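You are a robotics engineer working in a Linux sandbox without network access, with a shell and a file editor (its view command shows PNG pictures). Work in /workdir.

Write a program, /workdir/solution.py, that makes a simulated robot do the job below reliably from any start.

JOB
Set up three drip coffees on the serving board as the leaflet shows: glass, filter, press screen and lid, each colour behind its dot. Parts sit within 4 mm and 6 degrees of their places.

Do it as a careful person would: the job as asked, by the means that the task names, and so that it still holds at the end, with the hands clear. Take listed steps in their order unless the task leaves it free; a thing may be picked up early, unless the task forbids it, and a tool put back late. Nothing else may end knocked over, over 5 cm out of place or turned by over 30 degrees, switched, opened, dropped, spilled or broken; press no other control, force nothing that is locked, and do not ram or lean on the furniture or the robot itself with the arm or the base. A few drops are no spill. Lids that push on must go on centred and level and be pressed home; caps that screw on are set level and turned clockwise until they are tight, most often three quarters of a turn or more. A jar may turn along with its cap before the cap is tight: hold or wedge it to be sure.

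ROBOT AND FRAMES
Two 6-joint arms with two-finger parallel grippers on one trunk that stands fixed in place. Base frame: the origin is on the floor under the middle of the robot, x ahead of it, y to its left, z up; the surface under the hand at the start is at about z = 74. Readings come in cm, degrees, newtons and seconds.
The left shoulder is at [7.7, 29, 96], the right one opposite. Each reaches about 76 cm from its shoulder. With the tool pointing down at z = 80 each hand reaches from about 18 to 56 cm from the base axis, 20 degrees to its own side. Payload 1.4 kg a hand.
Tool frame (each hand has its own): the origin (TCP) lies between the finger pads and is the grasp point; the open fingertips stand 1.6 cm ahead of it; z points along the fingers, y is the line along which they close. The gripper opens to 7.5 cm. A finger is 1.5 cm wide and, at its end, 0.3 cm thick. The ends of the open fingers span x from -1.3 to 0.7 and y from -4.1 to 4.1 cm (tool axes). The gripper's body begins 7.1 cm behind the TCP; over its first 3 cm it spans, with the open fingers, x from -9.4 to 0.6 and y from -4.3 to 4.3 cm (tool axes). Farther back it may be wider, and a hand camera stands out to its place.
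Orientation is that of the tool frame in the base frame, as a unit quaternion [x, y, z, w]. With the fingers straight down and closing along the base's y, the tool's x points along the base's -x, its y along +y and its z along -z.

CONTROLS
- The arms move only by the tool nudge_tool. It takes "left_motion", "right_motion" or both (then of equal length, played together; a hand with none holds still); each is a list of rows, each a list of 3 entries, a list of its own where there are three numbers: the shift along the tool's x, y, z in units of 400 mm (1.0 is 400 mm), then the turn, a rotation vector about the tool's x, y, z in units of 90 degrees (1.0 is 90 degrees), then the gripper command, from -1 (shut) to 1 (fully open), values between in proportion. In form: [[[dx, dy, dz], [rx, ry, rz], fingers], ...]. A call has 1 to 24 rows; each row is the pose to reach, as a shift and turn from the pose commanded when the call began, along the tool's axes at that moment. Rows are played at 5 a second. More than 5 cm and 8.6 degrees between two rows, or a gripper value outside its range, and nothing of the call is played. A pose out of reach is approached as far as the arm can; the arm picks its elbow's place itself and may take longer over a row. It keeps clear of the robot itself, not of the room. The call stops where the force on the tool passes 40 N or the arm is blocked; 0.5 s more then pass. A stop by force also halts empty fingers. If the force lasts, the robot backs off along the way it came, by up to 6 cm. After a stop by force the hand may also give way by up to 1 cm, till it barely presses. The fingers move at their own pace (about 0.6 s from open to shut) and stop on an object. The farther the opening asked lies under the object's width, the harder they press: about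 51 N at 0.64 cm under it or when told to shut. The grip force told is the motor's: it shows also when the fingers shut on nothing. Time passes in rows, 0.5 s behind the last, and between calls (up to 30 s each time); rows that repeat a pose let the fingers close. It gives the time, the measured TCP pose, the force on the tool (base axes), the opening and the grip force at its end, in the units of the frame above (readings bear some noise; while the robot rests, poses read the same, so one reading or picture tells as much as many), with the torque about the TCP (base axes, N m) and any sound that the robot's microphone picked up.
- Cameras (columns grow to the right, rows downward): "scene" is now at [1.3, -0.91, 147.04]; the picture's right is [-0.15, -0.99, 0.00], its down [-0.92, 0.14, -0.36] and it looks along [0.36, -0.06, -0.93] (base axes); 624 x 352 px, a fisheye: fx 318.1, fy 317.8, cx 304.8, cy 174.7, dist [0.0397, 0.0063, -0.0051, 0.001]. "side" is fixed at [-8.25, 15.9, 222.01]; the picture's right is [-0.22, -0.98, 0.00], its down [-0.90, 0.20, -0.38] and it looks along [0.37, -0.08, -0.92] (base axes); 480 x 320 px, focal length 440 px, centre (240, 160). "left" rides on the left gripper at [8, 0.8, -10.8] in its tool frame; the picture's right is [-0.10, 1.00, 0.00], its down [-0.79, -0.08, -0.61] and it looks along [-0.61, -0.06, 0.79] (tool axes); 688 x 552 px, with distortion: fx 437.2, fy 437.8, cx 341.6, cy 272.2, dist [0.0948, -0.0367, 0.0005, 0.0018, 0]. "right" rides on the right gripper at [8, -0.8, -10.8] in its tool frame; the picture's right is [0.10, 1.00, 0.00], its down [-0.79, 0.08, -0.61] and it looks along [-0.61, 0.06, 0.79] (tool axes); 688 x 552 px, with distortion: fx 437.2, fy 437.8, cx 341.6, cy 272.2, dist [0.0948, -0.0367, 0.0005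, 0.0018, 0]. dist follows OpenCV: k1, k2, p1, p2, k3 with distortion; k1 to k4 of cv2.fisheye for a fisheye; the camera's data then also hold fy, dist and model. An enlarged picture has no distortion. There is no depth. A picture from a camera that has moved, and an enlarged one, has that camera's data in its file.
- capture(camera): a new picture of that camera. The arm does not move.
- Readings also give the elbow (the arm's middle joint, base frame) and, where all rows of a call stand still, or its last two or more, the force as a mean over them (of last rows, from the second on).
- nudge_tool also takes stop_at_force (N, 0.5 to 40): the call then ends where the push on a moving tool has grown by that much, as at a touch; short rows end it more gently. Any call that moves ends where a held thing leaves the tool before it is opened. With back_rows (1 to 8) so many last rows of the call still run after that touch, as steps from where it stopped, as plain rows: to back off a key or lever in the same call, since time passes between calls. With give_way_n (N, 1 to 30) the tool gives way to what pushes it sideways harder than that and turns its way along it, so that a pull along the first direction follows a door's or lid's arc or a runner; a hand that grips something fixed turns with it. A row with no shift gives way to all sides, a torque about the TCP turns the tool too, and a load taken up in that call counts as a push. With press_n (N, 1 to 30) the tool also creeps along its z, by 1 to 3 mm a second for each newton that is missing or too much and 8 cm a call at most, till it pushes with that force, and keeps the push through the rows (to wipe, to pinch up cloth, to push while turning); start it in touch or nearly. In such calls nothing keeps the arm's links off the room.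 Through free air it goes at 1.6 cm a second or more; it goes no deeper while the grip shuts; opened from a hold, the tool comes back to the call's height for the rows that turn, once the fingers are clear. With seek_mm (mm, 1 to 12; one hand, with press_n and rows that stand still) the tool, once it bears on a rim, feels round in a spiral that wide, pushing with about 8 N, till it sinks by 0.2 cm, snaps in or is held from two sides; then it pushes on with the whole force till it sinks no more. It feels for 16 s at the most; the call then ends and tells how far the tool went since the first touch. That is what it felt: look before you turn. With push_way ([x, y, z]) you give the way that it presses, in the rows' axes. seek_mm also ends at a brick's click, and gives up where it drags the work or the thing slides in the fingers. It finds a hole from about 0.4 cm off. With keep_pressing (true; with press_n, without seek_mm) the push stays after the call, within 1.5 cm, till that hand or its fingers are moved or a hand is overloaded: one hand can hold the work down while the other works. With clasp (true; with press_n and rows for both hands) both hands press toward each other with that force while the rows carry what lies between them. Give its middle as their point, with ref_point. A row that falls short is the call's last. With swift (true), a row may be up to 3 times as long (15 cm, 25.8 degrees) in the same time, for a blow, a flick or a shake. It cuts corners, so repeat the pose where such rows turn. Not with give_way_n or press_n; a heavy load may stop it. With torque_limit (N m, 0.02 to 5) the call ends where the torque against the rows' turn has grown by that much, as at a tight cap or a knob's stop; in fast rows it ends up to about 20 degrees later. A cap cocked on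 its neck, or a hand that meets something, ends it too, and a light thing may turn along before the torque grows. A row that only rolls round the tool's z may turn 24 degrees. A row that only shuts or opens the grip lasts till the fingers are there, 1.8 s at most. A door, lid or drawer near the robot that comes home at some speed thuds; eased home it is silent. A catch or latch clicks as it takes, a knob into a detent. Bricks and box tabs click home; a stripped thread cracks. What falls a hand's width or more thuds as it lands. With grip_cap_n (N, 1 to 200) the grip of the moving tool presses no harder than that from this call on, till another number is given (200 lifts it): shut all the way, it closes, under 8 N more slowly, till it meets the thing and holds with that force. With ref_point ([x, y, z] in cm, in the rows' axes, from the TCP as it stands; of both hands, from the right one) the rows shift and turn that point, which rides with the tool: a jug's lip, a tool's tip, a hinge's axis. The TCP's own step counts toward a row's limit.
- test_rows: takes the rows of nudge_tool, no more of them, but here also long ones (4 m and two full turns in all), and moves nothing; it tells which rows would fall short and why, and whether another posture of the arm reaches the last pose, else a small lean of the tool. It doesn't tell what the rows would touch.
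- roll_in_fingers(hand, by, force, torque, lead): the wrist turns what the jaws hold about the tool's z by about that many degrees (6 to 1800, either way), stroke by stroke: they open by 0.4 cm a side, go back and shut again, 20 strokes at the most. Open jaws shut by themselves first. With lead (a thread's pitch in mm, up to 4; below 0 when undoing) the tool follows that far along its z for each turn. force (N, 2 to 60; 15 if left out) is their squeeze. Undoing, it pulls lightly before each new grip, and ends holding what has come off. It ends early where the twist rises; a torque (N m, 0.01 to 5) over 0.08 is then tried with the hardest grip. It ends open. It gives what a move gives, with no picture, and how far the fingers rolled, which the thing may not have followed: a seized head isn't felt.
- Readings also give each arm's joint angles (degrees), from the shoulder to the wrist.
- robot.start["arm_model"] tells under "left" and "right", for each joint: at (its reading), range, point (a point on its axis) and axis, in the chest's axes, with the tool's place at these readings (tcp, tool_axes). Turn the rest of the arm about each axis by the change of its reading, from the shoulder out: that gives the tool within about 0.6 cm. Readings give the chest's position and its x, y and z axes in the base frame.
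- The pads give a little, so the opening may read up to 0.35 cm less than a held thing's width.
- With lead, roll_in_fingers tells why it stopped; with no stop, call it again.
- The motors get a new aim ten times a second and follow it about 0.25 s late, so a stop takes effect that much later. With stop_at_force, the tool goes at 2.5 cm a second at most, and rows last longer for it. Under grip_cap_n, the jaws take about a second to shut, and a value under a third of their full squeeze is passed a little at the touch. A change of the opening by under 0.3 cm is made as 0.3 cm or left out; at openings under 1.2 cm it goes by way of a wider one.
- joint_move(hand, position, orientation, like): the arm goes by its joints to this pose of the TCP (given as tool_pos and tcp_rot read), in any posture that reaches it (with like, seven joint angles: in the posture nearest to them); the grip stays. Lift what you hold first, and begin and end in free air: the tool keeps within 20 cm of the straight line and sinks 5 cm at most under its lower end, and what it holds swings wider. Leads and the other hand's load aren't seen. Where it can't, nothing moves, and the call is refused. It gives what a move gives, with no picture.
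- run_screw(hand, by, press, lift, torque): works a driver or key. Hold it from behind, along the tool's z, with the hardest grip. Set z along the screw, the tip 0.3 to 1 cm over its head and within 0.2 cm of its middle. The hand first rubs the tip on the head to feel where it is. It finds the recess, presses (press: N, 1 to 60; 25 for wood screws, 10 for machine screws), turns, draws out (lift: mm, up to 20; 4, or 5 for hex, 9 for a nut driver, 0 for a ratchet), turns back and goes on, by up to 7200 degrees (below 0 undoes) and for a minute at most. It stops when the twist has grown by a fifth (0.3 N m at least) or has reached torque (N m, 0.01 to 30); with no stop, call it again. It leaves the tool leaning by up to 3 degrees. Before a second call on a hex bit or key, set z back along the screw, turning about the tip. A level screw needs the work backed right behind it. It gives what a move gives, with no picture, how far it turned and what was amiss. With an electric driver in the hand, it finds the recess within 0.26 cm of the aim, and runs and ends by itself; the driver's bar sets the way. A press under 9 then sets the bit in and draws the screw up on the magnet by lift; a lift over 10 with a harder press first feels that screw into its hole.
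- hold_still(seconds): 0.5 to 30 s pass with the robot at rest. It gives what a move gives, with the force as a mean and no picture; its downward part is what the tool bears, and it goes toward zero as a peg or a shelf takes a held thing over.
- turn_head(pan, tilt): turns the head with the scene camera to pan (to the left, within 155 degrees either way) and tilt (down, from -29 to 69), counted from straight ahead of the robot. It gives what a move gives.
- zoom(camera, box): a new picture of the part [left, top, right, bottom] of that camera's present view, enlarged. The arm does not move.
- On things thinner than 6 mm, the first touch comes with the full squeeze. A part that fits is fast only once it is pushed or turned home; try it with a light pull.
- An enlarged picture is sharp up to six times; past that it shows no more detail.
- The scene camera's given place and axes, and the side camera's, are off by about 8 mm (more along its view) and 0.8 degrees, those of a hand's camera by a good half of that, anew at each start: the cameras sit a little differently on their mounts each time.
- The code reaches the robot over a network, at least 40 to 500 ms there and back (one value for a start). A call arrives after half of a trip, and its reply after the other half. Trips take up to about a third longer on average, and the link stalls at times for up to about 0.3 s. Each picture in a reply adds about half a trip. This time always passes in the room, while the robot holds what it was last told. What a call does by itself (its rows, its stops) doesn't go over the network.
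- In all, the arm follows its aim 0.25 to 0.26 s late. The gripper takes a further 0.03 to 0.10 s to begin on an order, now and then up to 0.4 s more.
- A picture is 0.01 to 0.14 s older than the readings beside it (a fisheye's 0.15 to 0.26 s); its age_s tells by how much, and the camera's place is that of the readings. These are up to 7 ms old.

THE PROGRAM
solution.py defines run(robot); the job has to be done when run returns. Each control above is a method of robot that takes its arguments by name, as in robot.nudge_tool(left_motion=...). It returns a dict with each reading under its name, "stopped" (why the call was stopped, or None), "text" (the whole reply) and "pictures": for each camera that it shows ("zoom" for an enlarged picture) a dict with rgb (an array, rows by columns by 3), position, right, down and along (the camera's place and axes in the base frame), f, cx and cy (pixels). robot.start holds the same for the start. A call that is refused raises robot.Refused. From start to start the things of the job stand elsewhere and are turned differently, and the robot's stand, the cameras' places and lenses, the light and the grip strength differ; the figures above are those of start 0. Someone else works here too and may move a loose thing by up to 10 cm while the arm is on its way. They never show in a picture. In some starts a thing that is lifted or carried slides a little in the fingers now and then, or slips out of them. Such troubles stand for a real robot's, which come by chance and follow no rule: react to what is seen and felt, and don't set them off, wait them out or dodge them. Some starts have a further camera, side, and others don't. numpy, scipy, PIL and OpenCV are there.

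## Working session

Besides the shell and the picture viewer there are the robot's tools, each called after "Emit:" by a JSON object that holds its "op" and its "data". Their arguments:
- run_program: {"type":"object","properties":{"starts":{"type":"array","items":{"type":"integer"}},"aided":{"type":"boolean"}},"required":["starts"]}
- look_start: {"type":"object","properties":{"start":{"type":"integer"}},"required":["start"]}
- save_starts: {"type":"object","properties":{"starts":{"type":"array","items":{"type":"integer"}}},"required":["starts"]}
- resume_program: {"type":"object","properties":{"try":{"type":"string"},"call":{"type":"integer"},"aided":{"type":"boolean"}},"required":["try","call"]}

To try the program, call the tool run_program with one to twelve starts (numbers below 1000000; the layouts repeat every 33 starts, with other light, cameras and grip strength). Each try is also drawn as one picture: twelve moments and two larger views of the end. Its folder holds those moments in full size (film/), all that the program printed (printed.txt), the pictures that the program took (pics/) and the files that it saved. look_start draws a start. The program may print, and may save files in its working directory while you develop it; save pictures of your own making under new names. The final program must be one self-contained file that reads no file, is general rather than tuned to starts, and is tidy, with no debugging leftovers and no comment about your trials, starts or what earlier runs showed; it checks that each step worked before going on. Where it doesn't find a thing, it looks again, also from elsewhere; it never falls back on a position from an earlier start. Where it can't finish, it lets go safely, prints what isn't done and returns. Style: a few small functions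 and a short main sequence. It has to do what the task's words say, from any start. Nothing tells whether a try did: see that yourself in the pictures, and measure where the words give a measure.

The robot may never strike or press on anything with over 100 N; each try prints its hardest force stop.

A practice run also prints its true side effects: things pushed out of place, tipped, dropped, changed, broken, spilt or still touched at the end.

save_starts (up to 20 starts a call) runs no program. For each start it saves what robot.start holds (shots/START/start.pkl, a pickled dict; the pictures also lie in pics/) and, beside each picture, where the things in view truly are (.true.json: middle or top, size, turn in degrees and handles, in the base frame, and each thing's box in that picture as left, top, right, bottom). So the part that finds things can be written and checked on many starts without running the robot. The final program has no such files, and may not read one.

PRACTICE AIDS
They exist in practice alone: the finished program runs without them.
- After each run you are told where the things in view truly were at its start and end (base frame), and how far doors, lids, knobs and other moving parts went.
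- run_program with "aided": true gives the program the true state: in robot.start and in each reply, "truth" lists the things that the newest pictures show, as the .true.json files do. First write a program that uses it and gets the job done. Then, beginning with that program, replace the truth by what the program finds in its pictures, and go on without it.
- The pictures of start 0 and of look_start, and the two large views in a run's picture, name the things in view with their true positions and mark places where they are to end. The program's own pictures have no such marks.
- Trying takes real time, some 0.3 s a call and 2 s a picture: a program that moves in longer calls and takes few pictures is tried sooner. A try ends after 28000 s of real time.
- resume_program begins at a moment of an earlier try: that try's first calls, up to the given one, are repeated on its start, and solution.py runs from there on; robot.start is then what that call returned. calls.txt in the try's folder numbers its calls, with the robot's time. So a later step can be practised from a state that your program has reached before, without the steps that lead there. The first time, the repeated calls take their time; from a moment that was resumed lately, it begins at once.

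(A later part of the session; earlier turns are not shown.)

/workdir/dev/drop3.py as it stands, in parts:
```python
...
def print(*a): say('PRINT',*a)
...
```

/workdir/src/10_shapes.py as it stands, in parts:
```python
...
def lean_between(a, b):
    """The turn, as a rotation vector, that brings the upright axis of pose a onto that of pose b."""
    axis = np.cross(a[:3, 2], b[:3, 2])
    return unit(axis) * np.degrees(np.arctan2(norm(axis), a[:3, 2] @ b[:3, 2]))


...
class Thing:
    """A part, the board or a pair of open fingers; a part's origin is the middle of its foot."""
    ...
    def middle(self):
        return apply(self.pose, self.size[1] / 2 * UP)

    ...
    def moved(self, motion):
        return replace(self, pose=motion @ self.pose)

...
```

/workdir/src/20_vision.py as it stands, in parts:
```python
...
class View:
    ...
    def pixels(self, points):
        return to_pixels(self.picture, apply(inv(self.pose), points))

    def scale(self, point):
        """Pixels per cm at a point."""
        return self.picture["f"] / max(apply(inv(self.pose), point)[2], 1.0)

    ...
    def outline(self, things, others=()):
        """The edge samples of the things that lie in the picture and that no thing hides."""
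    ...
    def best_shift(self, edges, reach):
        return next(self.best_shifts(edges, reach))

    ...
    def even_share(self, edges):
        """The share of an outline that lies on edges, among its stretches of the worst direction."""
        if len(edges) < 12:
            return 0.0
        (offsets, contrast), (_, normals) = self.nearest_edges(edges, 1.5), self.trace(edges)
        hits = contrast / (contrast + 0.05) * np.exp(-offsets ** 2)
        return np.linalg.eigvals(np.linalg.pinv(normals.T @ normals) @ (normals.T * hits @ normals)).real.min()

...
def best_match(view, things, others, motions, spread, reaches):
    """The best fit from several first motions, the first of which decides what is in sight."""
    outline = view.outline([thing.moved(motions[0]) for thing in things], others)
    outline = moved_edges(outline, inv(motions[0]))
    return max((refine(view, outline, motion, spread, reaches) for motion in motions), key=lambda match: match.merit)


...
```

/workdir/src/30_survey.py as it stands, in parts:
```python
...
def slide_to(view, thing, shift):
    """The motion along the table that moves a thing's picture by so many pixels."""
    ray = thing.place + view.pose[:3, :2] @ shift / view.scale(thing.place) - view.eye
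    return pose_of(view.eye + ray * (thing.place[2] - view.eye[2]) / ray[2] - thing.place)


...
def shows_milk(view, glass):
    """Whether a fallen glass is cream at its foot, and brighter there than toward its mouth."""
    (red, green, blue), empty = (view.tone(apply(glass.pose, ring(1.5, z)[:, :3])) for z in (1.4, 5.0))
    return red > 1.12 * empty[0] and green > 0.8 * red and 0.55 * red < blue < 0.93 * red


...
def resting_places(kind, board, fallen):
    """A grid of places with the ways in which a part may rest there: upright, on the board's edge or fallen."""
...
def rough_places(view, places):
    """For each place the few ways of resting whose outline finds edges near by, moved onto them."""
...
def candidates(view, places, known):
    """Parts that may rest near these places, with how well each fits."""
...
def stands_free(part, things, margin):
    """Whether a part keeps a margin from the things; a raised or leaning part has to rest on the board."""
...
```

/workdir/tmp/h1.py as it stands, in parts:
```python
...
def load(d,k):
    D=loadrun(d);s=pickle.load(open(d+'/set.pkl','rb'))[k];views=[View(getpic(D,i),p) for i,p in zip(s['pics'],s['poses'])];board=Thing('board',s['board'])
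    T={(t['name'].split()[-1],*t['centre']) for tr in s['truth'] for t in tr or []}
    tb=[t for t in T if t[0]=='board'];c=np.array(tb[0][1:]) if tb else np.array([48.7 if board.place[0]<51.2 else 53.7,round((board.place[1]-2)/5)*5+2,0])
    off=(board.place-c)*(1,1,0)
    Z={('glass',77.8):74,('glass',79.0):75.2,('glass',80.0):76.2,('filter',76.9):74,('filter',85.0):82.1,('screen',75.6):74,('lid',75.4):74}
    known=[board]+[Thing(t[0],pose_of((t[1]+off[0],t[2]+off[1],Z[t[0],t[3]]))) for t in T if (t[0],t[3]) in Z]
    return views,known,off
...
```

View /workdir/tmp/m.png

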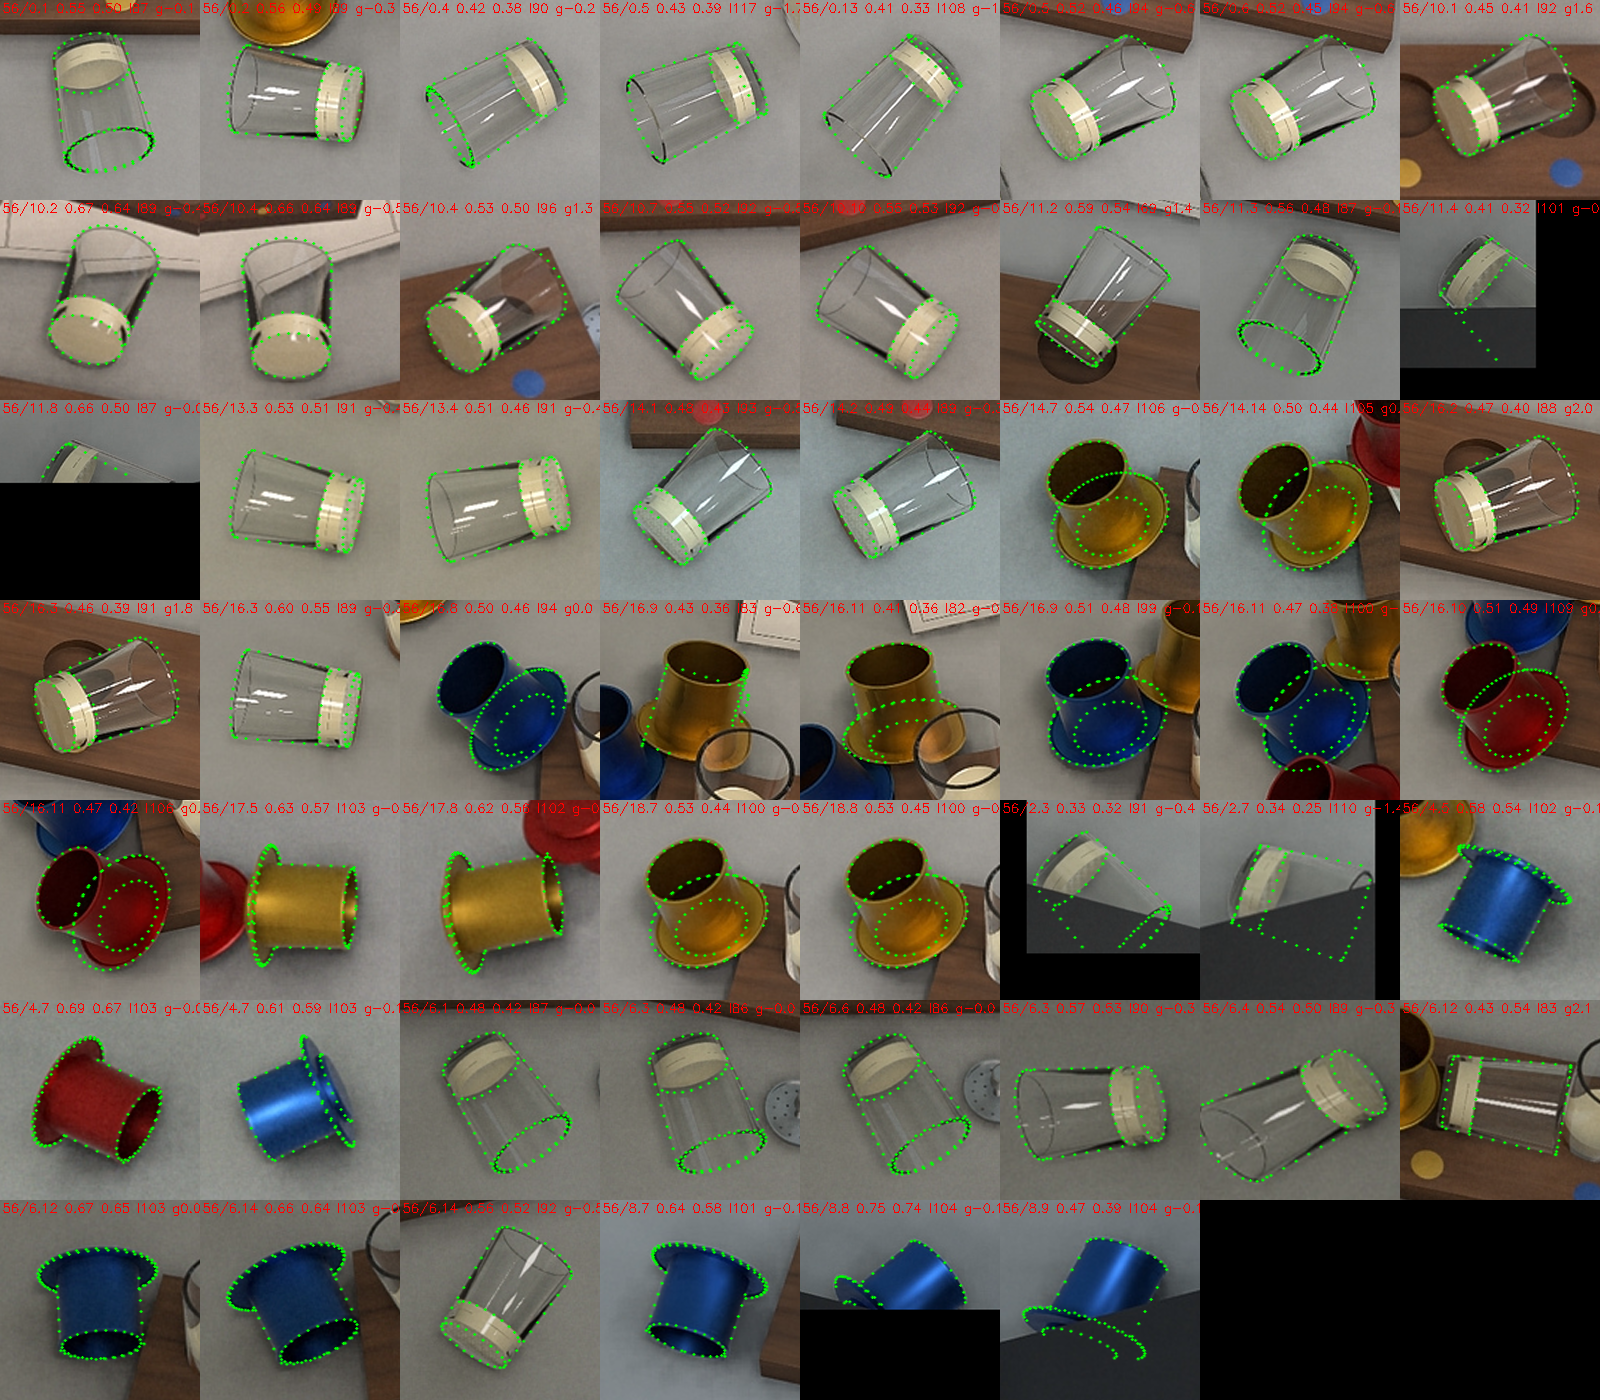

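```bash
cd /workdir; cat > tmp/h2.py <<'E'
__name__='x';exec(open('/workdir/tmp/h1.py').read());__name__='__main__'
H=[h for h in pickle.load(open('tmp/h1.pkl','rb')) if h['case'][2]=='glass' and h['case'][3][0]>22]
def dbg(h):
    d,k,kind,c=h['case'];views,known,off=load(d,k);c=c+off;true=Thing('glass',h['pose'])
    places=[w for w in resting_places('glass',known[0],True) if norm((w[0].middle-c)[:2])<9];spots=[w[0].middle for w in places]
    oc=[abs(v.pixels(spots)/v.free.shape[::-1]-0.5).max(1) for v in views];R=[];C=[]
    near=lambda p:norm((p.middle-c)[:2])<2 and abs(p.middle[2]-c[2])<1 and norm(lean_between(p.pose,true.pose))<35
    for j,v in enumerate(views):
        P=list(compress(places,(np.argmin(oc,0)==j)&(oc[j]<0.5)))
        R+=[p for p in rough_places(v,P) if near(p)];C+=list(candidates(v,P,known))
    C.sort(key=lambda c:-c[0]);T=[x for x in C if near(x[1])];F=[x for x in C if not near(x[1]) and stands_free(x[1],known,-1.2)]
    return f"{d[6:8]}/{d.split('start')[1]}.{k} {c.round(1)} rough {len(R)} cand "+(f"{T[0][0]:.2f} free {stands_free(T[0][1],known,-1.2)}" if T else 'NONE')+(f" false {F[0][0]:.2f} {F[0][1].middle.round()}" if F else '')
with Pool(2) as P: print(*P.map(dbg,H,1),sep='\n')
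E
time OMP_NUM_THREADS=1 python3 tmp/h2.py
```

```text
56/0.1 [37.2  2.7 76.6] rough 5 cand 0.48 free True
56/0.2 [41.2 29.4 76.6] rough 9 cand 0.46 free True
56/0.4 [31.4 -1.9 76.6] rough 3 cand NONE
56/0.5 [28.2 -0.  76.6] rough 3 cand NONE
56/0.13 [28.1 -0.4 76.6] rough 3 cand NONE
56/0.5 [37.3 -8.6 76.6] rough 10 cand NONE
56/0.6 [37.3 -8.6 76.6] rough 9 cand NONE
56/10.1 [ 47.7 -14.2  78.8] rough 12 cand NONE
56/10.2 [61.1  1.8 76.6] rough 6 cand 0.51 free True
56/10.4 [61.9  1.3 76.6] rough 6 cand 0.50 free True
56/10.4 [ 50.1 -23.8  78.6] rough 13 cand 0.36 free True
56/10.7 [35.9 -5.3 76.6] rough 6 cand NONE
56/10.10 [35.9 -5.2 76.6] rough 8 cand NONE
56/11.2 [53.   1.3 78.9] rough 5 cand NONE
56/11.3 [35.8  7.4 76.6] rough 3 cand 0.48 free True
56/13.3 [42.8 19.2 76.6] rough 7 cand 0.38 free True
56/13.4 [43.1 19.  76.6] rough 9 cand 0.39 free True
56/14.1 [37.2  2.6 76.6] rough 8 cand NONE
56/14.2 [36.6  2.  76.6] rough 9 cand 0.38 free True
56/16.2 [46.5 -8.9 78.8] rough 8 cand 0.39 free True
56/16.3 [46.6 -8.9 78.8] rough 9 cand 0.39 free True
56/16.3 [46.2 20.7 76.6] rough 12 cand 0.45 free True
56/6.1 [34.2 -2.3 76.6] rough 7 cand 0.41 free True
56/6.3 [34.7 -4.7 76.6] rough 2 cand 0.42 free True
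56/6.6 [34.6 -4.6 76.6] rough 2 cand 0.42 free True
56/6.3 [50.2 58.6 76.6] rough 9 cand 0.41 free True
56/6.4 [50.  58.8 76.6] rough 9 cand 0.40 free True
56/6.12 [48.5 -6.6 78.8] rough 8 cand 0.51 free True
56/6.14 [33.5  1.2 76.6] rough 8 cand 0.38 free True
real	0m26.179s
user	0m50.429s
sys	0m0.370s
```

```bash
cd /workdir; cat > tmp/h3.py <<'E'
__name__='x';exec(open('/workdir/tmp/h1.py').read());__name__='__main__'
H=[h for h in pickle.load(open('tmp/h1.pkl','rb')) if h['case'][2]=='glass' and h['case'][3][0]>22]
G=SHAPES['glass']
V={'now':(G,FALLEN),'free':(G,[3,3,.1,3,3,8]),'freez':(G,[3,3,.3,3,3,8]),
 'foot.6':(G._replace(rings=G.rings[:2]+[(2.3,0.6,0,1)]),FALLEN),'foot.6free':(G._replace(rings=G.rings[:2]+[(2.3,0.6,0,1)]),[3,3,.1,3,3,8]),
 'rim0':(G._replace(rings=[(2.8,7.5,0,0),(2.3,0.6,0,1)]),FALLEN)}
def dbg(h):
    d,k,kind,c=h['case'];views,known,off=load(d,k);c=c+off;true=Thing('glass',h['pose'])
    places=[w for w in resting_places('glass',known[0],True) if norm((w[0].middle-c)[:2])<7]
    v=min(views,key=lambda v:abs(v.pixels(c)/v.free.shape[::-1]-0.5).max())
    near=lambda p:norm((p.middle-c)[:2])<2 and abs(p.middle[2]-c[2])<1 and norm(lean_between(p.pose,true.pose))<35
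    SHAPES['glass']=G;R=[p for p in rough_places(v,places) if near(p)];s=f"{d[6:8]}/{d.split('start')[1]}.{k}".ljust(9)
    for name,(shape,spread) in V.items():
        SHAPES['glass']=shape;C=[]
        for p in R:
            _,sh=v.best_shift(v.outline([p],known)[::2],1.2*v.scale(p.place))
            m=best_match(v,[p],known,[slide_to(v,p,sh+n) for n in((0,0),(0,3),(0,-3))],spread,(3,2,1.5,1.5));q=p.moved(m.motion);C.append((v.even_share(v.outline([q],known)),m.share,q))
        e,m,q=max(C,key=lambda c:c[0]);s+=f" | {e:.2f} {m:.2f} d{norm((q.middle-c)[:2]):.1f}"+('' if shows_milk(v,q) else ' NOMILK')
    return s
print(list(V))
with Pool(2) as P: print(*P.map(dbg,H,1),sep='\n')
E
OMP_NUM_THREADS=1 python3 tmp/h3.py
```

```text
['now', 'free', 'freez', 'foot.6', 'foot.6free', 'rim0']
56/0.1    | 0.48 0.55 d0.1 | 0.50 0.56 d0.1 | 0.50 0.55 d0.1 | 0.47 0.54 d0.1 | 0.46 0.53 d0.1 | 0.49 0.53 d0.1
56/0.2    | 0.46 0.52 d0.3 | 0.49 0.55 d0.3 | 0.53 0.59 d0.6 | 0.45 0.51 d0.3 | 0.53 0.54 d0.2 | 0.50 0.56 d0.3
56/0.4    | 0.34 0.40 d0.2 | 0.39 0.43 d0.1 | 0.40 0.44 d0.1 | 0.31 0.38 d0.2 | 0.34 0.39 d0.1 | 0.37 0.38 d0.4
56/0.5    | 0.32 0.39 d0.2 | 0.36 0.41 d0.2 | 0.37 0.42 d0.2 | 0.31 0.38 d0.2 | 0.33 0.38 d0.2 | 0.38 0.42 d0.2
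56/0.13   | 0.31 0.38 d0.2 | 0.31 0.38 d0.2 | 0.32 0.40 d0.3 | 0.29 0.36 d0.2 | 0.29 0.36 d0.2 | 0.35 0.41 d0.2
56/0.5    | 0.33 0.34 d0.6 | 0.37 0.46 d0.1 | 0.38 0.46 d0.1 | 0.39 0.46 d0.1 | 0.39 0.46 d0.2 | 0.49 0.54 d0.1
56/0.6    | 0.32 0.43 d0.1 | 0.35 0.44 d0.1 | 0.37 0.46 d0.2 | 0.39 0.47 d0.1 | 0.39 0.46 d0.1 | 0.48 0.54 d0.1
56/10.1   | 0.32 0.37 d0.3 | 0.41 0.45 d0.2 | 0.42 0.45 d0.3 | 0.36 0.41 d0.3 | 0.37 0.38 d0.1 | 0.41 0.44 d0.3
56/10.2   | 0.51 0.58 d0.2 | 0.63 0.67 d0.2 | 0.68 0.69 d0.5 | 0.45 0.52 d0.1 | 0.49 0.56 d0.1 | 0.46 0.53 d0.2
56/10.4   | 0.50 0.56 d1.1 | 0.63 0.66 d1.1 | 0.68 0.69 d0.9 | 0.43 0.49 d1.2 | 0.49 0.55 d1.2 | 0.45 0.52 d1.1
56/10.4   | 0.36 0.39 d0.7 | 0.49 0.52 d1.1 | 0.50 0.52 d1.2 | 0.41 0.43 d0.9 | 0.42 0.45 d0.9 | 0.50 0.53 d0.8
56/10.7   | 0.28 0.39 d1.2 | 0.52 0.55 d1.2 | 0.52 0.54 d1.2 | 0.35 0.42 d1.2 | 0.47 0.52 d1.2 | 0.40 0.47 d1.2
56/10.10  | 0.28 0.39 d1.2 | 0.53 0.55 d1.2 | 0.53 0.54 d1.2 | 0.37 0.43 d1.2 | 0.46 0.50 d1.2 | 0.42 0.48 d1.2
56/11.2   | 0.30 0.34 d1.3 NOMILK | 0.30 0.33 d1.3 NOMILK | 0.31 0.34 d1.3 NOMILK | 0.30 0.34 d0.2 | 0.34 0.38 d0.2 | 0.35 0.44 d0.4
56/11.3   | 0.48 0.55 d0.2 | 0.49 0.56 d0.2 | 0.48 0.56 d0.2 | 0.40 0.49 d0.2 | 0.44 0.50 d0.3 | 0.46 0.50 d0.3
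56/13.3   | 0.38 0.45 d0.4 | 0.50 0.53 d0.3 | 0.50 0.53 d0.3 | 0.48 0.51 d0.4 | 0.53 0.55 d0.3 | 0.53 0.54 d0.4
56/13.4   | 0.35 0.41 d0.5 | 0.46 0.50 d0.3 | 0.46 0.51 d0.3 | 0.38 0.45 d0.4 | 0.46 0.52 d0.4 | 0.43 0.50 d0.4
56/14.1   | 0.35 0.43 d0.3 | 0.42 0.47 d0.2 | 0.43 0.48 d0.3 | 0.41 0.47 d0.3 | 0.43 0.48 d0.1 | 0.51 0.55 d0.3
56/14.2   | 0.38 0.42 d0.3 | 0.45 0.47 d0.2 | 0.45 0.48 d0.3 | 0.42 0.45 d0.3 | 0.44 0.49 d0.1 | 0.51 0.53 d0.2
56/16.2   | 0.39 0.45 d0.3 | 0.40 0.47 d0.3 | 0.40 0.47 d0.3 | 0.41 0.45 d0.3 | 0.40 0.44 d0.3 | 0.51 0.52 d0.3
56/16.3   | 0.39 0.46 d0.2 | 0.40 0.46 d0.2 | 0.41 0.47 d0.2 | 0.43 0.46 d0.2 | 0.38 0.43 d0.1 | 0.51 0.52 d0.2
56/16.3   | 0.45 0.51 d0.2 | 0.55 0.59 d0.2 | 0.57 0.60 d0.1 | 0.52 0.55 d0.3 | 0.56 0.57 d0.3 | 0.57 0.60 d0.3
56/6.1    | 0.41 0.47 d0.2 | 0.43 0.49 d0.2 | 0.43 0.49 d0.1 | 0.35 0.43 d0.2 | 0.42 0.48 d0.2 | 0.43 0.45 d0.2
56/6.3    | 0.42 0.48 d0.1 | 0.42 0.48 d0.1 | 0.42 0.48 d0.1 | 0.34 0.42 d0.1 | 0.34 0.42 d0.1 | 0.44 0.46 d0.2
56/6.6    | 0.42 0.48 d0.1 | 0.42 0.48 d0.1 | 0.42 0.48 d0.1 | 0.34 0.42 d0.1 | 0.40 0.45 d0.2 | 0.43 0.45 d0.3
56/6.3    | 0.41 0.46 d0.8 | 0.53 0.56 d0.7 | 0.54 0.56 d0.7 | 0.46 0.51 d0.8 | 0.53 0.56 d0.7 | 0.44 0.51 d0.8
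56/6.4    | 0.40 0.46 d0.8 | 0.50 0.54 d0.8 | 0.51 0.52 d0.6 | 0.43 0.50 d0.8 | 0.47 0.53 d0.8 | 0.43 0.50 d0.8
56/6.12   | 0.51 0.52 d0.6 | 0.39 0.53 d0.6 | 0.40 0.53 d0.6 | 0.59 0.60 d0.2 | 0.60 0.61 d0.2 | 0.67 0.67 d0.2
56/6.14   | 0.38 0.45 d0.3 | 0.52 0.55 d0.2 | 0.52 0.55 d0.2 | 0.41 0.48 d0.3 | 0.54 0.57 d0.2 | 0.46 0.48 d0.3
```

```bash
cd /workdir; ls; cat build.sh; wc -l src/*.py; cat src/10_shapes.py src/20_vision.py
```

```text
build.sh
dev
pics
runs
shots
solution.py
src
start0
tmp
#!/bin/sh
cd /workdir
if [ "$1" = final ]; then cat src/*.py > solution.py; else cat src/*.py dev/debug.py > solution.py; fi
python3 -c "import solution"
  228 src/10_shapes.py
  237 src/20_vision.py
  190 src/30_survey.py
  155 src/40_arm.py
  149 src/50_plan.py
  180 src/60_hands.py
  209 src/70_job.py
 1348 total
"""Set up three drip coffees: glasses, filters, press screens and lids, in the leaflet's order.

All parts are round, so they are found by matching the outlines of their known shapes to the
edges in a picture. The head camera lays out the table and checks every step; the hand cameras
steer each grasp and each placing. Lengths are in cm, angles in degrees, poses are 4 x 4.
"""
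from collections import namedtuple
from contextlib import suppress
from dataclasses import dataclass, replace
from functools import cached_property
from itertools import compress, islice, product

import cv2
import numpy as np
from numpy.linalg import inv, norm
from scipy.spatial.transform import Rotation


class Setback(Exception):
    """A step went wrong in a way that a fresh look at the table may mend."""


# ---------------------------------------------------------------- shapes

TABLE, LEAFLET_CLEAR = 74.0, 59.0
UP = np.array([0.0, 0.0, 1.0])
HUES = {"red": 0.0, "yellow": 45.0, "blue": 218.0}
ORDER, COLOURED, KNOBBED = ("glass", "filter", "screen", "lid"), ("filter", "lid"), ("screen", "lid")

# hull: (radius, height) from the foot up.
# rings: (radius, height, side, half); side 1 is darker inside, -1 darker outside, 0 either;
#        half 1 shows only toward the viewer, -1 only against the background, 0 all round.
# walls: (radius, height, radius, height, side) of the stretches whose silhouette shows.
# leans: those at which it comes to rest when fallen; under: further rings that show then.
Shape = namedtuple("Shape", "hull rings walls leans under")
SHAPES = {
    "glass": Shape(
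        [(2.2, 0), (2.4, 0.2), (2.9, 7.5)],
        [(2.9, 7.5, 1, 0), (2.62, 7.5, -1, 0), (2.4, 0.2, 0, 1)],
        [(2.41, 0.3, 2.88, 7.2, 0)],
        [86], [(2.35, 1.9, -1, -1)]),
    "filter": Shape(
        [(2.1, 0), (2.37, 0.25), (2.37, 0.59), (3.6, 0.6), (3.9, 0.8), (3.81, 0.9), (2.67, 0.91), (2.67, 5.45),
         (2.76, 5.55), (2.76, 5.8)],
        [(2.54, 5.8, 1, 0), (2.76, 5.77, 0, -1), (3.9, 0.8, 0, 0), (3.81, 0.9, 0, 0)],
        [(2.67, 1.2, 2.67, 5.4, 0)],
        [103], [(2.37, 0.25, 0, 0)]),
    "screen": Shape(
        [(2.1, 0), (2.3, 0.12), (2.3, 0.6), (0.3, 0.61), (0.3, 1.8), (0.68, 2.0), (0.68, 3.1), (0.6, 3.2)],
        [(2.32, 0.6, 0, 0), (2.16, 0.6, 0, 0), (2.3, 0.12, 0, 1), (0.6, 3.2, 0, -1)],
        [(0.3, 0.7, 0.3, 1.8, 0), (0.68, 2.0, 0.68, 3.1, 0)],
        [123], []),
    "lid": Shape(
        [(2.15, 0), (2.33, 0.2), (2.33, 0.6), (2.88, 0.61), (2.9, 0.83), (2.0, 1.1), (0.55, 1.3),
         (0.72, 1.65), (0.72, 2.7), (0.65, 2.8)],
        [(2.9, 0.83, 0, 0), (2.88, 0.61, 0, 1), (0.66, 2.8, 1, -1)],
        [(0.72, 1.65, 0.72, 2.7, 1)],
        [139, 180], [(2.33, 0.2, 0, 0), (2.1, 0, 0, 0)]),
}
COFFEE, MILK = 2.4, 2.0
BOARD_HALF, BOARD_TOP = np.array([6.0, 15.75]), 2.2
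RECESSES = [(1.0, 10.5), (1.0, 0.0), (1.0, -10.5)]
RECESS_RADIUS, DOT_RADIUS, DOT_X = 2.61, 1.05, -4.25

# Silhouette of one finger in the tool frame, y counted outward from its pad.
FINGER = np.array([
    (0.63, 2.40, -5.2), (0.63, 1.90, -3.8), (0.64, 1.35, -2.5), (0.65, 0.93, -1.5),
    (0.65, 0.66, -0.5), (0.66, 0.49, 0.5), (0.66, 0.31, 1.45), (0.6, 0.29, 1.6), (0.6, 0.04, 1.6),
    (-0.49, 0.0, 1.3), (-1.52, 0.02, 0.3), (-2.59, 0.06, -1.0), (-4.27, 0.10, -2.5)])


def pose_of(place=(0, 0, 0), axes=np.eye(3)):
    pose = np.eye(4)
    pose[:3, :3], pose[:3, 3] = axes, place
    return pose


def turn(vector):
    return Rotation.from_rotvec(vector, degrees=True).as_matrix()


def spin_of(pose):
    return Rotation.from_matrix(pose[:3, :3]).as_rotvec(degrees=True)


def about(pivot, axes, shift=0.0):
    """The motion that turns about a point and then shifts."""
    return pose_of(pivot - axes @ pivot + shift, axes)


def apply(pose, points):
    return np.asarray(points, float) @ pose[:3, :3].T + pose[:3, 3]


def unit(vectors):
    return vectors / (norm(vectors, axis=-1, keepdims=True) + 1e-9)


def lean_between(a, b):
    """The turn, as a rotation vector, that brings the upright axis of pose a onto that of pose b."""
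    axis = np.cross(a[:3, 2], b[:3, 2])
    return unit(axis) * np.degrees(np.arctan2(norm(axis), a[:3, 2] @ b[:3, 2]))


def bearing(vector):
    return np.degrees(np.arctan2(vector[1], vector[0]))


def ring(radius, height, side=0, middle=(0, 0), toward=0.0, span=360):
    """Edge samples of a level arc, as rows of point, tangent and dark side."""
    count = max(6, int(radius * span / 12))
    angle = np.radians(toward + span * ((np.arange(count) + 0.5) / count - 0.5))
    cos, sin, one = np.cos(angle), np.sin(angle), np.ones(count)
    return np.c_[middle[0] + radius * cos, middle[1] + radius * sin, height * one,
                 -sin, cos, 0 * one, side * one]


def line(start, end, side=0):
    """Edge samples of a straight edge; side 1 is darker on its left."""
    way = np.subtract(end, start)
    count = max(2, int(norm(way) / 0.25))
    points = start + ((np.arange(count) + 0.5) / count)[:, None] * way
    return np.c_[points, np.tile([*unit(way), side], (count, 1))]


def round_edges(shape, eye, fallen):
    toward = bearing(eye)
    edges = [ring(r, z, side, toward=toward + 180 * (half < 0), span=170 if half else 360) if eye[2] > z
             else ring(r, z, -side, toward=toward, span=170 if half < 0 else 360)
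             for r, z, side, half in shape.rings + (shape.under if fallen else [])]
    for r0, z0, r1, z1, side in shape.walls:
        level = r0 + (r1 - r0) * (eye[2] - z0) / (z1 - z0)
        graze = np.arccos(np.clip(level / norm(eye[:2]), -1, 1))
        for sign in (1, -1):
            angle = np.radians(toward) + sign * graze
            out = np.array([np.cos(angle), np.sin(angle), 0])
            edges.append(line(r0 * out + z0 * UP, r1 * out + z1 * UP, side * sign))
    return edges


def board_edges(eye):
    corners = [np.r_[BOARD_HALF * s, BOARD_TOP] for s in ((-1, -1), (1, -1), (1, 1), (-1, 1))]
    edges = [line(a, b, int(np.cross(b - a, eye - a)[2] > 0))
             for a, b in zip(corners, corners[1:] + corners[:1])]
    for x, y in RECESSES:
        edges += [ring(RECESS_RADIUS, BOARD_TOP, 1, (x, y)), ring(DOT_RADIUS, BOARD_TOP, 0, (DOT_X, y))]
    return edges


def board_hides(points, eye, margin):
    """Which points lie under the board's top and do not show through a recess."""
    depth = BOARD_TOP - points[:, 2:]
    through = points[:, :2] + (eye - points)[:, :2] * depth / (eye[2] - points[:, 2:])
    walled = norm(through[:, None] - RECESSES, axis=2).min(1) > RECESS_RADIUS - margin
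    return (depth[:, 0] > 0.1) & (abs(through) < BOARD_HALF + margin).all(1) & walled


def finger_outlines(gap):
    return [(FINGER + [0, gap / 2, 0]) * [1, sign, 1] for sign in (1, -1)]


@dataclass(eq=False)
class Thing:
    """A part, the board or a pair of open fingers; a part's origin is the middle of its foot."""
    kind: str
    pose: np.ndarray
    colour: str = ""
    fallen: bool = False

    @property
    def place(self):
        return self.pose[:3, 3]

    @property
    def size(self):
        """Radius and height of a part."""
        return np.max(SHAPES[self.kind].hull, axis=0)

    @property
    def middle(self):
        return apply(self.pose, self.size[1] / 2 * UP)

    @property
    def span(self):
        """Heights of a part's lowest and highest point."""
        radii, heights = np.transpose(SHAPES[self.kind].hull)
        axis, rim = self.place[2] + heights * self.pose[2, 2], radii * norm(self.pose[2, :2])
        return (axis - rim).min(), (axis + rim).max()

    @property
    def lean(self):
        return np.degrees(np.arctan2(norm(self.pose[:2, 2]), self.pose[2, 2]))

    def moved(self, motion):
        return replace(self, pose=motion @ self.pose)

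    def edges(self, eye):
        eye = apply(inv(self.pose), eye)
        if self.kind == "board":
            edges = board_edges(eye)
        elif self.kind == "fingers":
            edges = [line(a, b, side) for outline, side in zip(finger_outlines(7.5), (1, -1))
                     for a, b in zip(outline, outline[1:])]
        else:
            edges = round_edges(SHAPES[self.kind], eye, self.fallen)
        edges = np.vstack(edges)
        return np.c_[apply(self.pose, edges[:, :3]), edges[:, 3:6] @ self.pose[:3, :3].T, edges[:, 6]]

    def hides(self, points, eye, margin):
        """Which points this thing, grown by the margin, hides from the eye."""
        points, eye = apply(inv(self.pose), points), apply(inv(self.pose), eye)
        hidden = np.zeros(len(points), bool)
        if self.kind not in SHAPES:
            return board_hides(points, eye, margin) if self.kind == "board" else hidden
        rays, middle = unit(eye - points), UP * self.size[1] / 2
        near = norm(np.cross(middle - points, rays), axis=1) < 5.5
        points, rays = points[near], rays[near]
        lengths = ((middle - points) * rays).sum(1)[:, None] + np.arange(-5, 5, 0.15)
        path = points[:, None] + np.clip(lengths, 0.1, norm(eye - points, axis=1)[:, None])[..., None] * rays[:, None]
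        radii, heights = np.transpose(SHAPES[self.kind].hull)
        out = np.hypot(path[..., 0], path[..., 1])
        solid = out < np.interp(path[..., 2], heights, radii + margin, 0, 0)
        if self.kind == "filter":
            solid &= (out > 2.4) | (path[..., 2] < COFFEE)
        elif self.kind == "glass" and self.fallen:
            solid &= points[:, 2:] > MILK
        hidden[near] = solid.any(1)
        return hidden

# ---------------------------------------------------------------- matching outlines to pictures

# share of the outline that lies on edges; merit is that less a toll for an unlikely motion
Match = namedtuple("Match", "motion share merit")


def camera_pose(picture):
    axes = np.transpose([picture["right"], picture["down"], picture["along"]])
    return pose_of(picture["position"], Rotation.from_matrix(axes).as_matrix())


def to_pixels(picture, points):
    """Pixels of points given in the camera's own frame."""
    depth = np.maximum(points[..., 2], 1e-3)
    x, y = points[..., 0] / depth, points[..., 1] / depth
    r2 = x * x + y * y + 1e-12
    if picture.get("model") == "fisheye":
        angle = np.arctan(np.sqrt(r2))
        gain = angle * np.polyval([*picture["dist"][::-1], 1], angle ** 2) / np.sqrt(r2)
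        x, y = x * gain, y * gain
    elif "dist" in picture:
        k1, k2, p1, p2, k3 = picture["dist"]
        gain = np.polyval([k3, k2, k1, 1], np.minimum(r2, 1.5))
        x, y = (x * gain + 2 * p1 * x * y + p2 * (r2 + 2 * x * x),
                y * gain + 2 * p2 * x * y + p1 * (r2 + 2 * y * y))
    return np.stack([x * picture["f"] + picture["cx"],
                     y * picture.get("fy", picture["f"]) + picture["cy"]], -1)


def sample(image, pixels):
    pixels = pixels.astype(np.float32)
    return cv2.remap(image, pixels[..., 0], pixels[..., 1], cv2.INTER_LINEAR, borderMode=cv2.BORDER_REPLICATE)


class View:
    """A picture, the pose of its camera, and the pixels that the gripper leaves free."""

    def __init__(self, picture, pose):
        self.picture, self.pose = picture, pose
        self.image = cv2.GaussianBlur(picture["rgb"].astype(np.float32), (0, 0), 0.8)
        self.free = np.pad(np.ones(np.subtract(self.image.shape[:2], 6), np.uint8), 3)

    @property
    def eye(self):
        return self.pose[:3, 3]

    def pixels(self, points):
        return to_pixels(self.picture, apply(inv(self.pose), points))

    def scale(self, point):
        """Pixels per cm at a point."""
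        return self.picture["f"] / max(apply(inv(self.pose), point)[2], 1.0)

    def shows(self, points):
        return sample(self.free, self.pixels(points)[None])[0] > 0 if len(points) else np.zeros(0, bool)

    def outline(self, things, others=()):
        """The edge samples of the things that lie in the picture and that no thing hides."""
        found = []
        for thing in things:
            edges = thing.edges(self.eye)
            edges = edges[self.shows(edges[:, :3])]
            for other in (*things, *others):
                edges = edges[~other.hides(edges[:, :3], self.eye, -0.04 if other is thing else 0.12)]
            found.append(edges)
        return np.vstack(found)

    def trace(self, edges):
        """Pixels of edge samples, and the unit normals that point to their left."""
        pixels = self.pixels(edges[:, :3])
        along = unit(self.pixels(edges[:, :3] + 0.01 * edges[:, 3:6]) - pixels)
        return pixels, along[:, ::-1] * [1, -1]

    @cached_property
    def edge_maps(self):
        """Edge evidence at half size for 16 directions: darker that way, then either way."""
        small = cv2.pyrDown(self.image)
        level = cv2.GaussianBlur(small.mean(2), (0, 0), 3)[..., None] + 40
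        gx, gy = (cv2.Sobel(small, -1, *d) / level for d in ((1, 0), (0, 1)))
        maps = np.zeros((32, *small.shape[:2]), np.float32)
        for k, angle in enumerate(np.arange(16) * np.pi / 8):
            across = gx * np.float32(np.cos(angle)) + gy * np.float32(np.sin(angle))
            slant = norm(gy * np.float32(np.cos(angle)) - gx * np.float32(np.sin(angle)), axis=2)
            for index, step in ((k, -across.sum(2) / 3 ** 0.5), (k + 16, norm(across, axis=2))):
                step = np.maximum(step - slant, 0)
                maps[index] = cv2.dilate(step / (step + 0.5), np.ones((3, 3)))
        maps[:, self.free[::2, ::2] == 0] = 0.15
        return maps

    def best_shifts(self, edges, reach):
        """Scores and pixel shifts of the best overlays of the edges within reach pixels, well apart."""
        pixels, normals = self.trace(edges)
        normals = normals * np.where(edges[:, 6:] < 0, -1, 1)
        kinds = np.round(np.arctan2(normals[:, 1], normals[:, 0]) * 8 / np.pi).astype(int) % 16
        half = int(reach / 2) + 1
        _, height, width = self.edge_maps.shape
        total = np.full((2 * half + 1, 2 * half + 1), 0.15 * len(edges), np.float32)
        for kind, (x, y) in zip(kinds + 16 * (edges[:, 6] == 0), np.round(pixels / 2).astype(int) - half):
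            x0, y0, x1, y1 = max(x, 0), max(y, 0), min(x + len(total), width), min(y + len(total), height)
            if x0 < x1 and y0 < y1:
                total[y0 - y:y1 - y, x0 - x:x1 - x] += self.edge_maps[kind, y0:y1, x0:x1] - 0.15
        total += cv2.blur(total, (2, 2))
        while True:
            _, score, _, at = cv2.minMaxLoc(total)
            yield score / 2 / max(len(edges), 1), 2.0 * (np.array(at) - half)
            cv2.circle(total, at, 12, 0, -1)

    def best_shift(self, edges, reach):
        return next(self.best_shifts(edges, reach))

    def nearest_edges(self, edges, reach):
        """For each sample: pixels along its normal to the likeliest edge, and that edge's contrast."""
        pixels, normals = self.trace(edges)
        offsets = np.arange(-reach - 1.5, reach + 1.6, 0.5)
        lines = pixels[:, None] + offsets[:, None] * normals[:, None]
        along = normals[:, None, ::-1] * [1, -1]
        profile = sum(sample(self.image, lines + k * along) for k in (-1.5, 0, 1.5)) / 3
        step = (profile[:, :-4] - profile[:, 4:]) / (profile.mean((1, 2))[:, None, None] + 40)
        side = edges[:, 6:]
        step = np.where(side == 0, norm(step, axis=2), side * step.sum(2) / 3 ** 0.5)
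        before, middle, after, offsets = step[:, :-2], step[:, 1:-1], step[:, 2:], offsets[3:-3]
        peaks = np.where((middle > before) & (middle >= after), np.maximum(middle, 0), 0)
        best = np.arange(len(edges)), (np.sqrt(peaks) * np.exp(-(offsets / reach) ** 2)).argmax(1)
        fine = 0.25 * (before - after) / np.minimum(before - 2 * middle + after, -1e-6)
        return offsets[best[1]] + np.clip(fine[best], -0.5, 0.5), peaks[best]

    def even_share(self, edges):
        """The share of an outline that lies on edges, among its stretches of the worst direction."""
        if len(edges) < 12:
            return 0.0
        (offsets, contrast), (_, normals) = self.nearest_edges(edges, 1.5), self.trace(edges)
        hits = contrast / (contrast + 0.05) * np.exp(-offsets ** 2)
        return np.linalg.eigvals(np.linalg.pinv(normals.T @ normals) @ (normals.T * hits @ normals)).real.min()

    def tone(self, points):
        return np.median(sample(self.image, self.pixels(points)[None])[0], axis=0)

    def is_grey(self, points):
        rgb = self.tone(points)
        return rgb.min() > max(0.65 * rgb.max(), 18)

    def colour_at(self, points):
        """Name of the colour that most of the points show, or "" if there is none."""
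        rgb = sample(self.image, self.pixels(points)[None])
        hue, saturation, _ = cv2.cvtColor(rgb, cv2.COLOR_RGB2HSV)[0].T
        shares = {name: np.mean((abs((hue - at + 180) % 360 - 180) < 20) & (saturation > 0.4))
                  for name, at in HUES.items()}
        name = max(shares, key=shares.get)
        return name if shares[name] > 0.5 else ""


def moved_edges(edges, motion):
    return np.c_[apply(motion, edges[:, :3]), edges[:, 3:6] @ motion[:3, :3].T, edges[:, 6]]


def refine(view, outline, motion, spread, reaches):
    """Move an outline as one body, from a first motion on, till it lies on the picture's edges.

    spread tells how far off it may be: cm along x, y, z and degrees about them.
    """
    if len(outline) < 12:
        return Match(motion, 0.0, 0.0)
    origin = outline[:, :3].mean(0)
    for reach in reaches:
        edges = moved_edges(outline, motion)
        offsets, contrast = view.nearest_edges(edges, reach)
        pixels, normals = view.trace(edges)
        slopes = ((view.pixels(edges[:, :3] + 0.01 * np.eye(3)[:, None]) - pixels) * normals).sum(2).T / 0.01
        pivot = apply(motion, origin)
        slopes = np.c_[slopes, np.radians(np.cross(edges[:, :3] - pivot, slopes))]
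        gone = np.r_[pivot - origin, spin_of(motion)]
        prior, step = 1 / np.square(spread), np.zeros(6)
        for _ in range(6):
            weights = contrast / (contrast + 0.1) / (1 + ((offsets - slopes @ step) / (reach / 3)) ** 2)
            step = np.linalg.solve(slopes.T * weights @ slopes + np.diag(prior),
                                   slopes.T * weights @ offsets - prior * gone)
        motion = about(pivot, turn(step[3:]), step[:3]) @ motion
    share = np.mean(contrast / (contrast + 0.05) * np.exp(-(offsets - slopes @ step) ** 2))
    return Match(motion, share, share - 0.015 * prior @ (gone + step) ** 2)


def best_match(view, things, others, motions, spread, reaches):
    """The best fit from several first motions, the first of which decides what is in sight."""
    outline = view.outline([thing.moved(motions[0]) for thing in things], others)
    outline = moved_edges(outline, inv(motions[0]))
    return max((refine(view, outline, motion, spread, reaches) for motion in motions), key=lambda match: match.merit)


def first_guesses(view, edges, reach, depth, lean):
    """Motions that lay the edges roughly over the picture's, the best first, and few at any one spot."""
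    middle = np.median(edges[:, :3], axis=0)
    ray, scale = unit(middle - view.eye), view.scale(middle)
    level, guesses, chosen = unit(np.cross(ray, UP)), [], []
    for far, pitch, roll in product(steps(depth, 0.5), steps(lean, 3.0), steps(min(lean, 6.0), 4.0)):
        motion = about(middle, turn(pitch * level + roll * ray), far * ray)
        overlays = view.best_shifts(moved_edges(edges[::len(edges) // 200 + 1], motion), reach * scale)
        for score, shift in islice(overlays, max(int(reach), 1)):
            aim = middle + view.pose[:3, :2] @ shift / scale
            swing = turn(np.degrees(np.cross(ray, unit(aim - view.eye))))
            guesses.append((score, aim, about(view.eye, swing) @ motion))
    for _, aim, motion in sorted(guesses, key=lambda guess: -guess[0]):
        if len(chosen) < 16 and sum(norm(aim - other) < 2 for other, _ in chosen) < 8:
            chosen.append((aim, motion))
    return [motion for _, motion in chosen]


def locate(view, things, others=(), reach=2.0, depth=1.5, lean=4.0, spread=None):
    """Search for the things around where they are thought to be, then refine the best guesses.

    They may be reach cm off across the view, depth cm along it, and lean by lean degrees.
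    """
    edges = view.outline(things, others)
    if len(edges) < 12:
        return Match(np.eye(4), 0.0, 0.0)
    yaw = lean if things[-1].kind == "board" or things[-1].lean > 15 else 0.2
    spread = spread or [max(reach, depth)] * 3 + [lean, lean, yaw]
    starts = first_guesses(view, edges, reach, depth, lean) + [np.eye(4)]
    match = best_match(view, things, others, starts, spread, (5, 3, 2))
    middle = np.median(edges[:, :3], axis=0)
    ray = unit(middle - view.eye)
    level = unit(np.cross(ray, UP))
    down = 3 * np.cross(ray, level) / view.scale(middle)
    for _ in range(3):
        pivot, last = apply(match.motion, middle), match
        hops = [about(pivot, turn(pitch * min(lean, 2.0) * level), far * ray + drop * down)
                for far, pitch, drop in product((0, -0.4, 0.4), (0, -1, 1), (0, -1, 1)) if abs(pitch) + abs(drop) < 2]
        match = best_match(view, things, others, [hop @ match.motion for hop in hops], spread, (3, 2, 1.5))
        if match.merit < last.merit + 0.02:
            break
    return best_match(view, things, others, [match.motion], spread, (2, 1.5, 1.5))


def steps(limit, step):
    count = int(np.ceil(limit / step - 0.3))
    return step * np.arange(-count, count + 1)
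```

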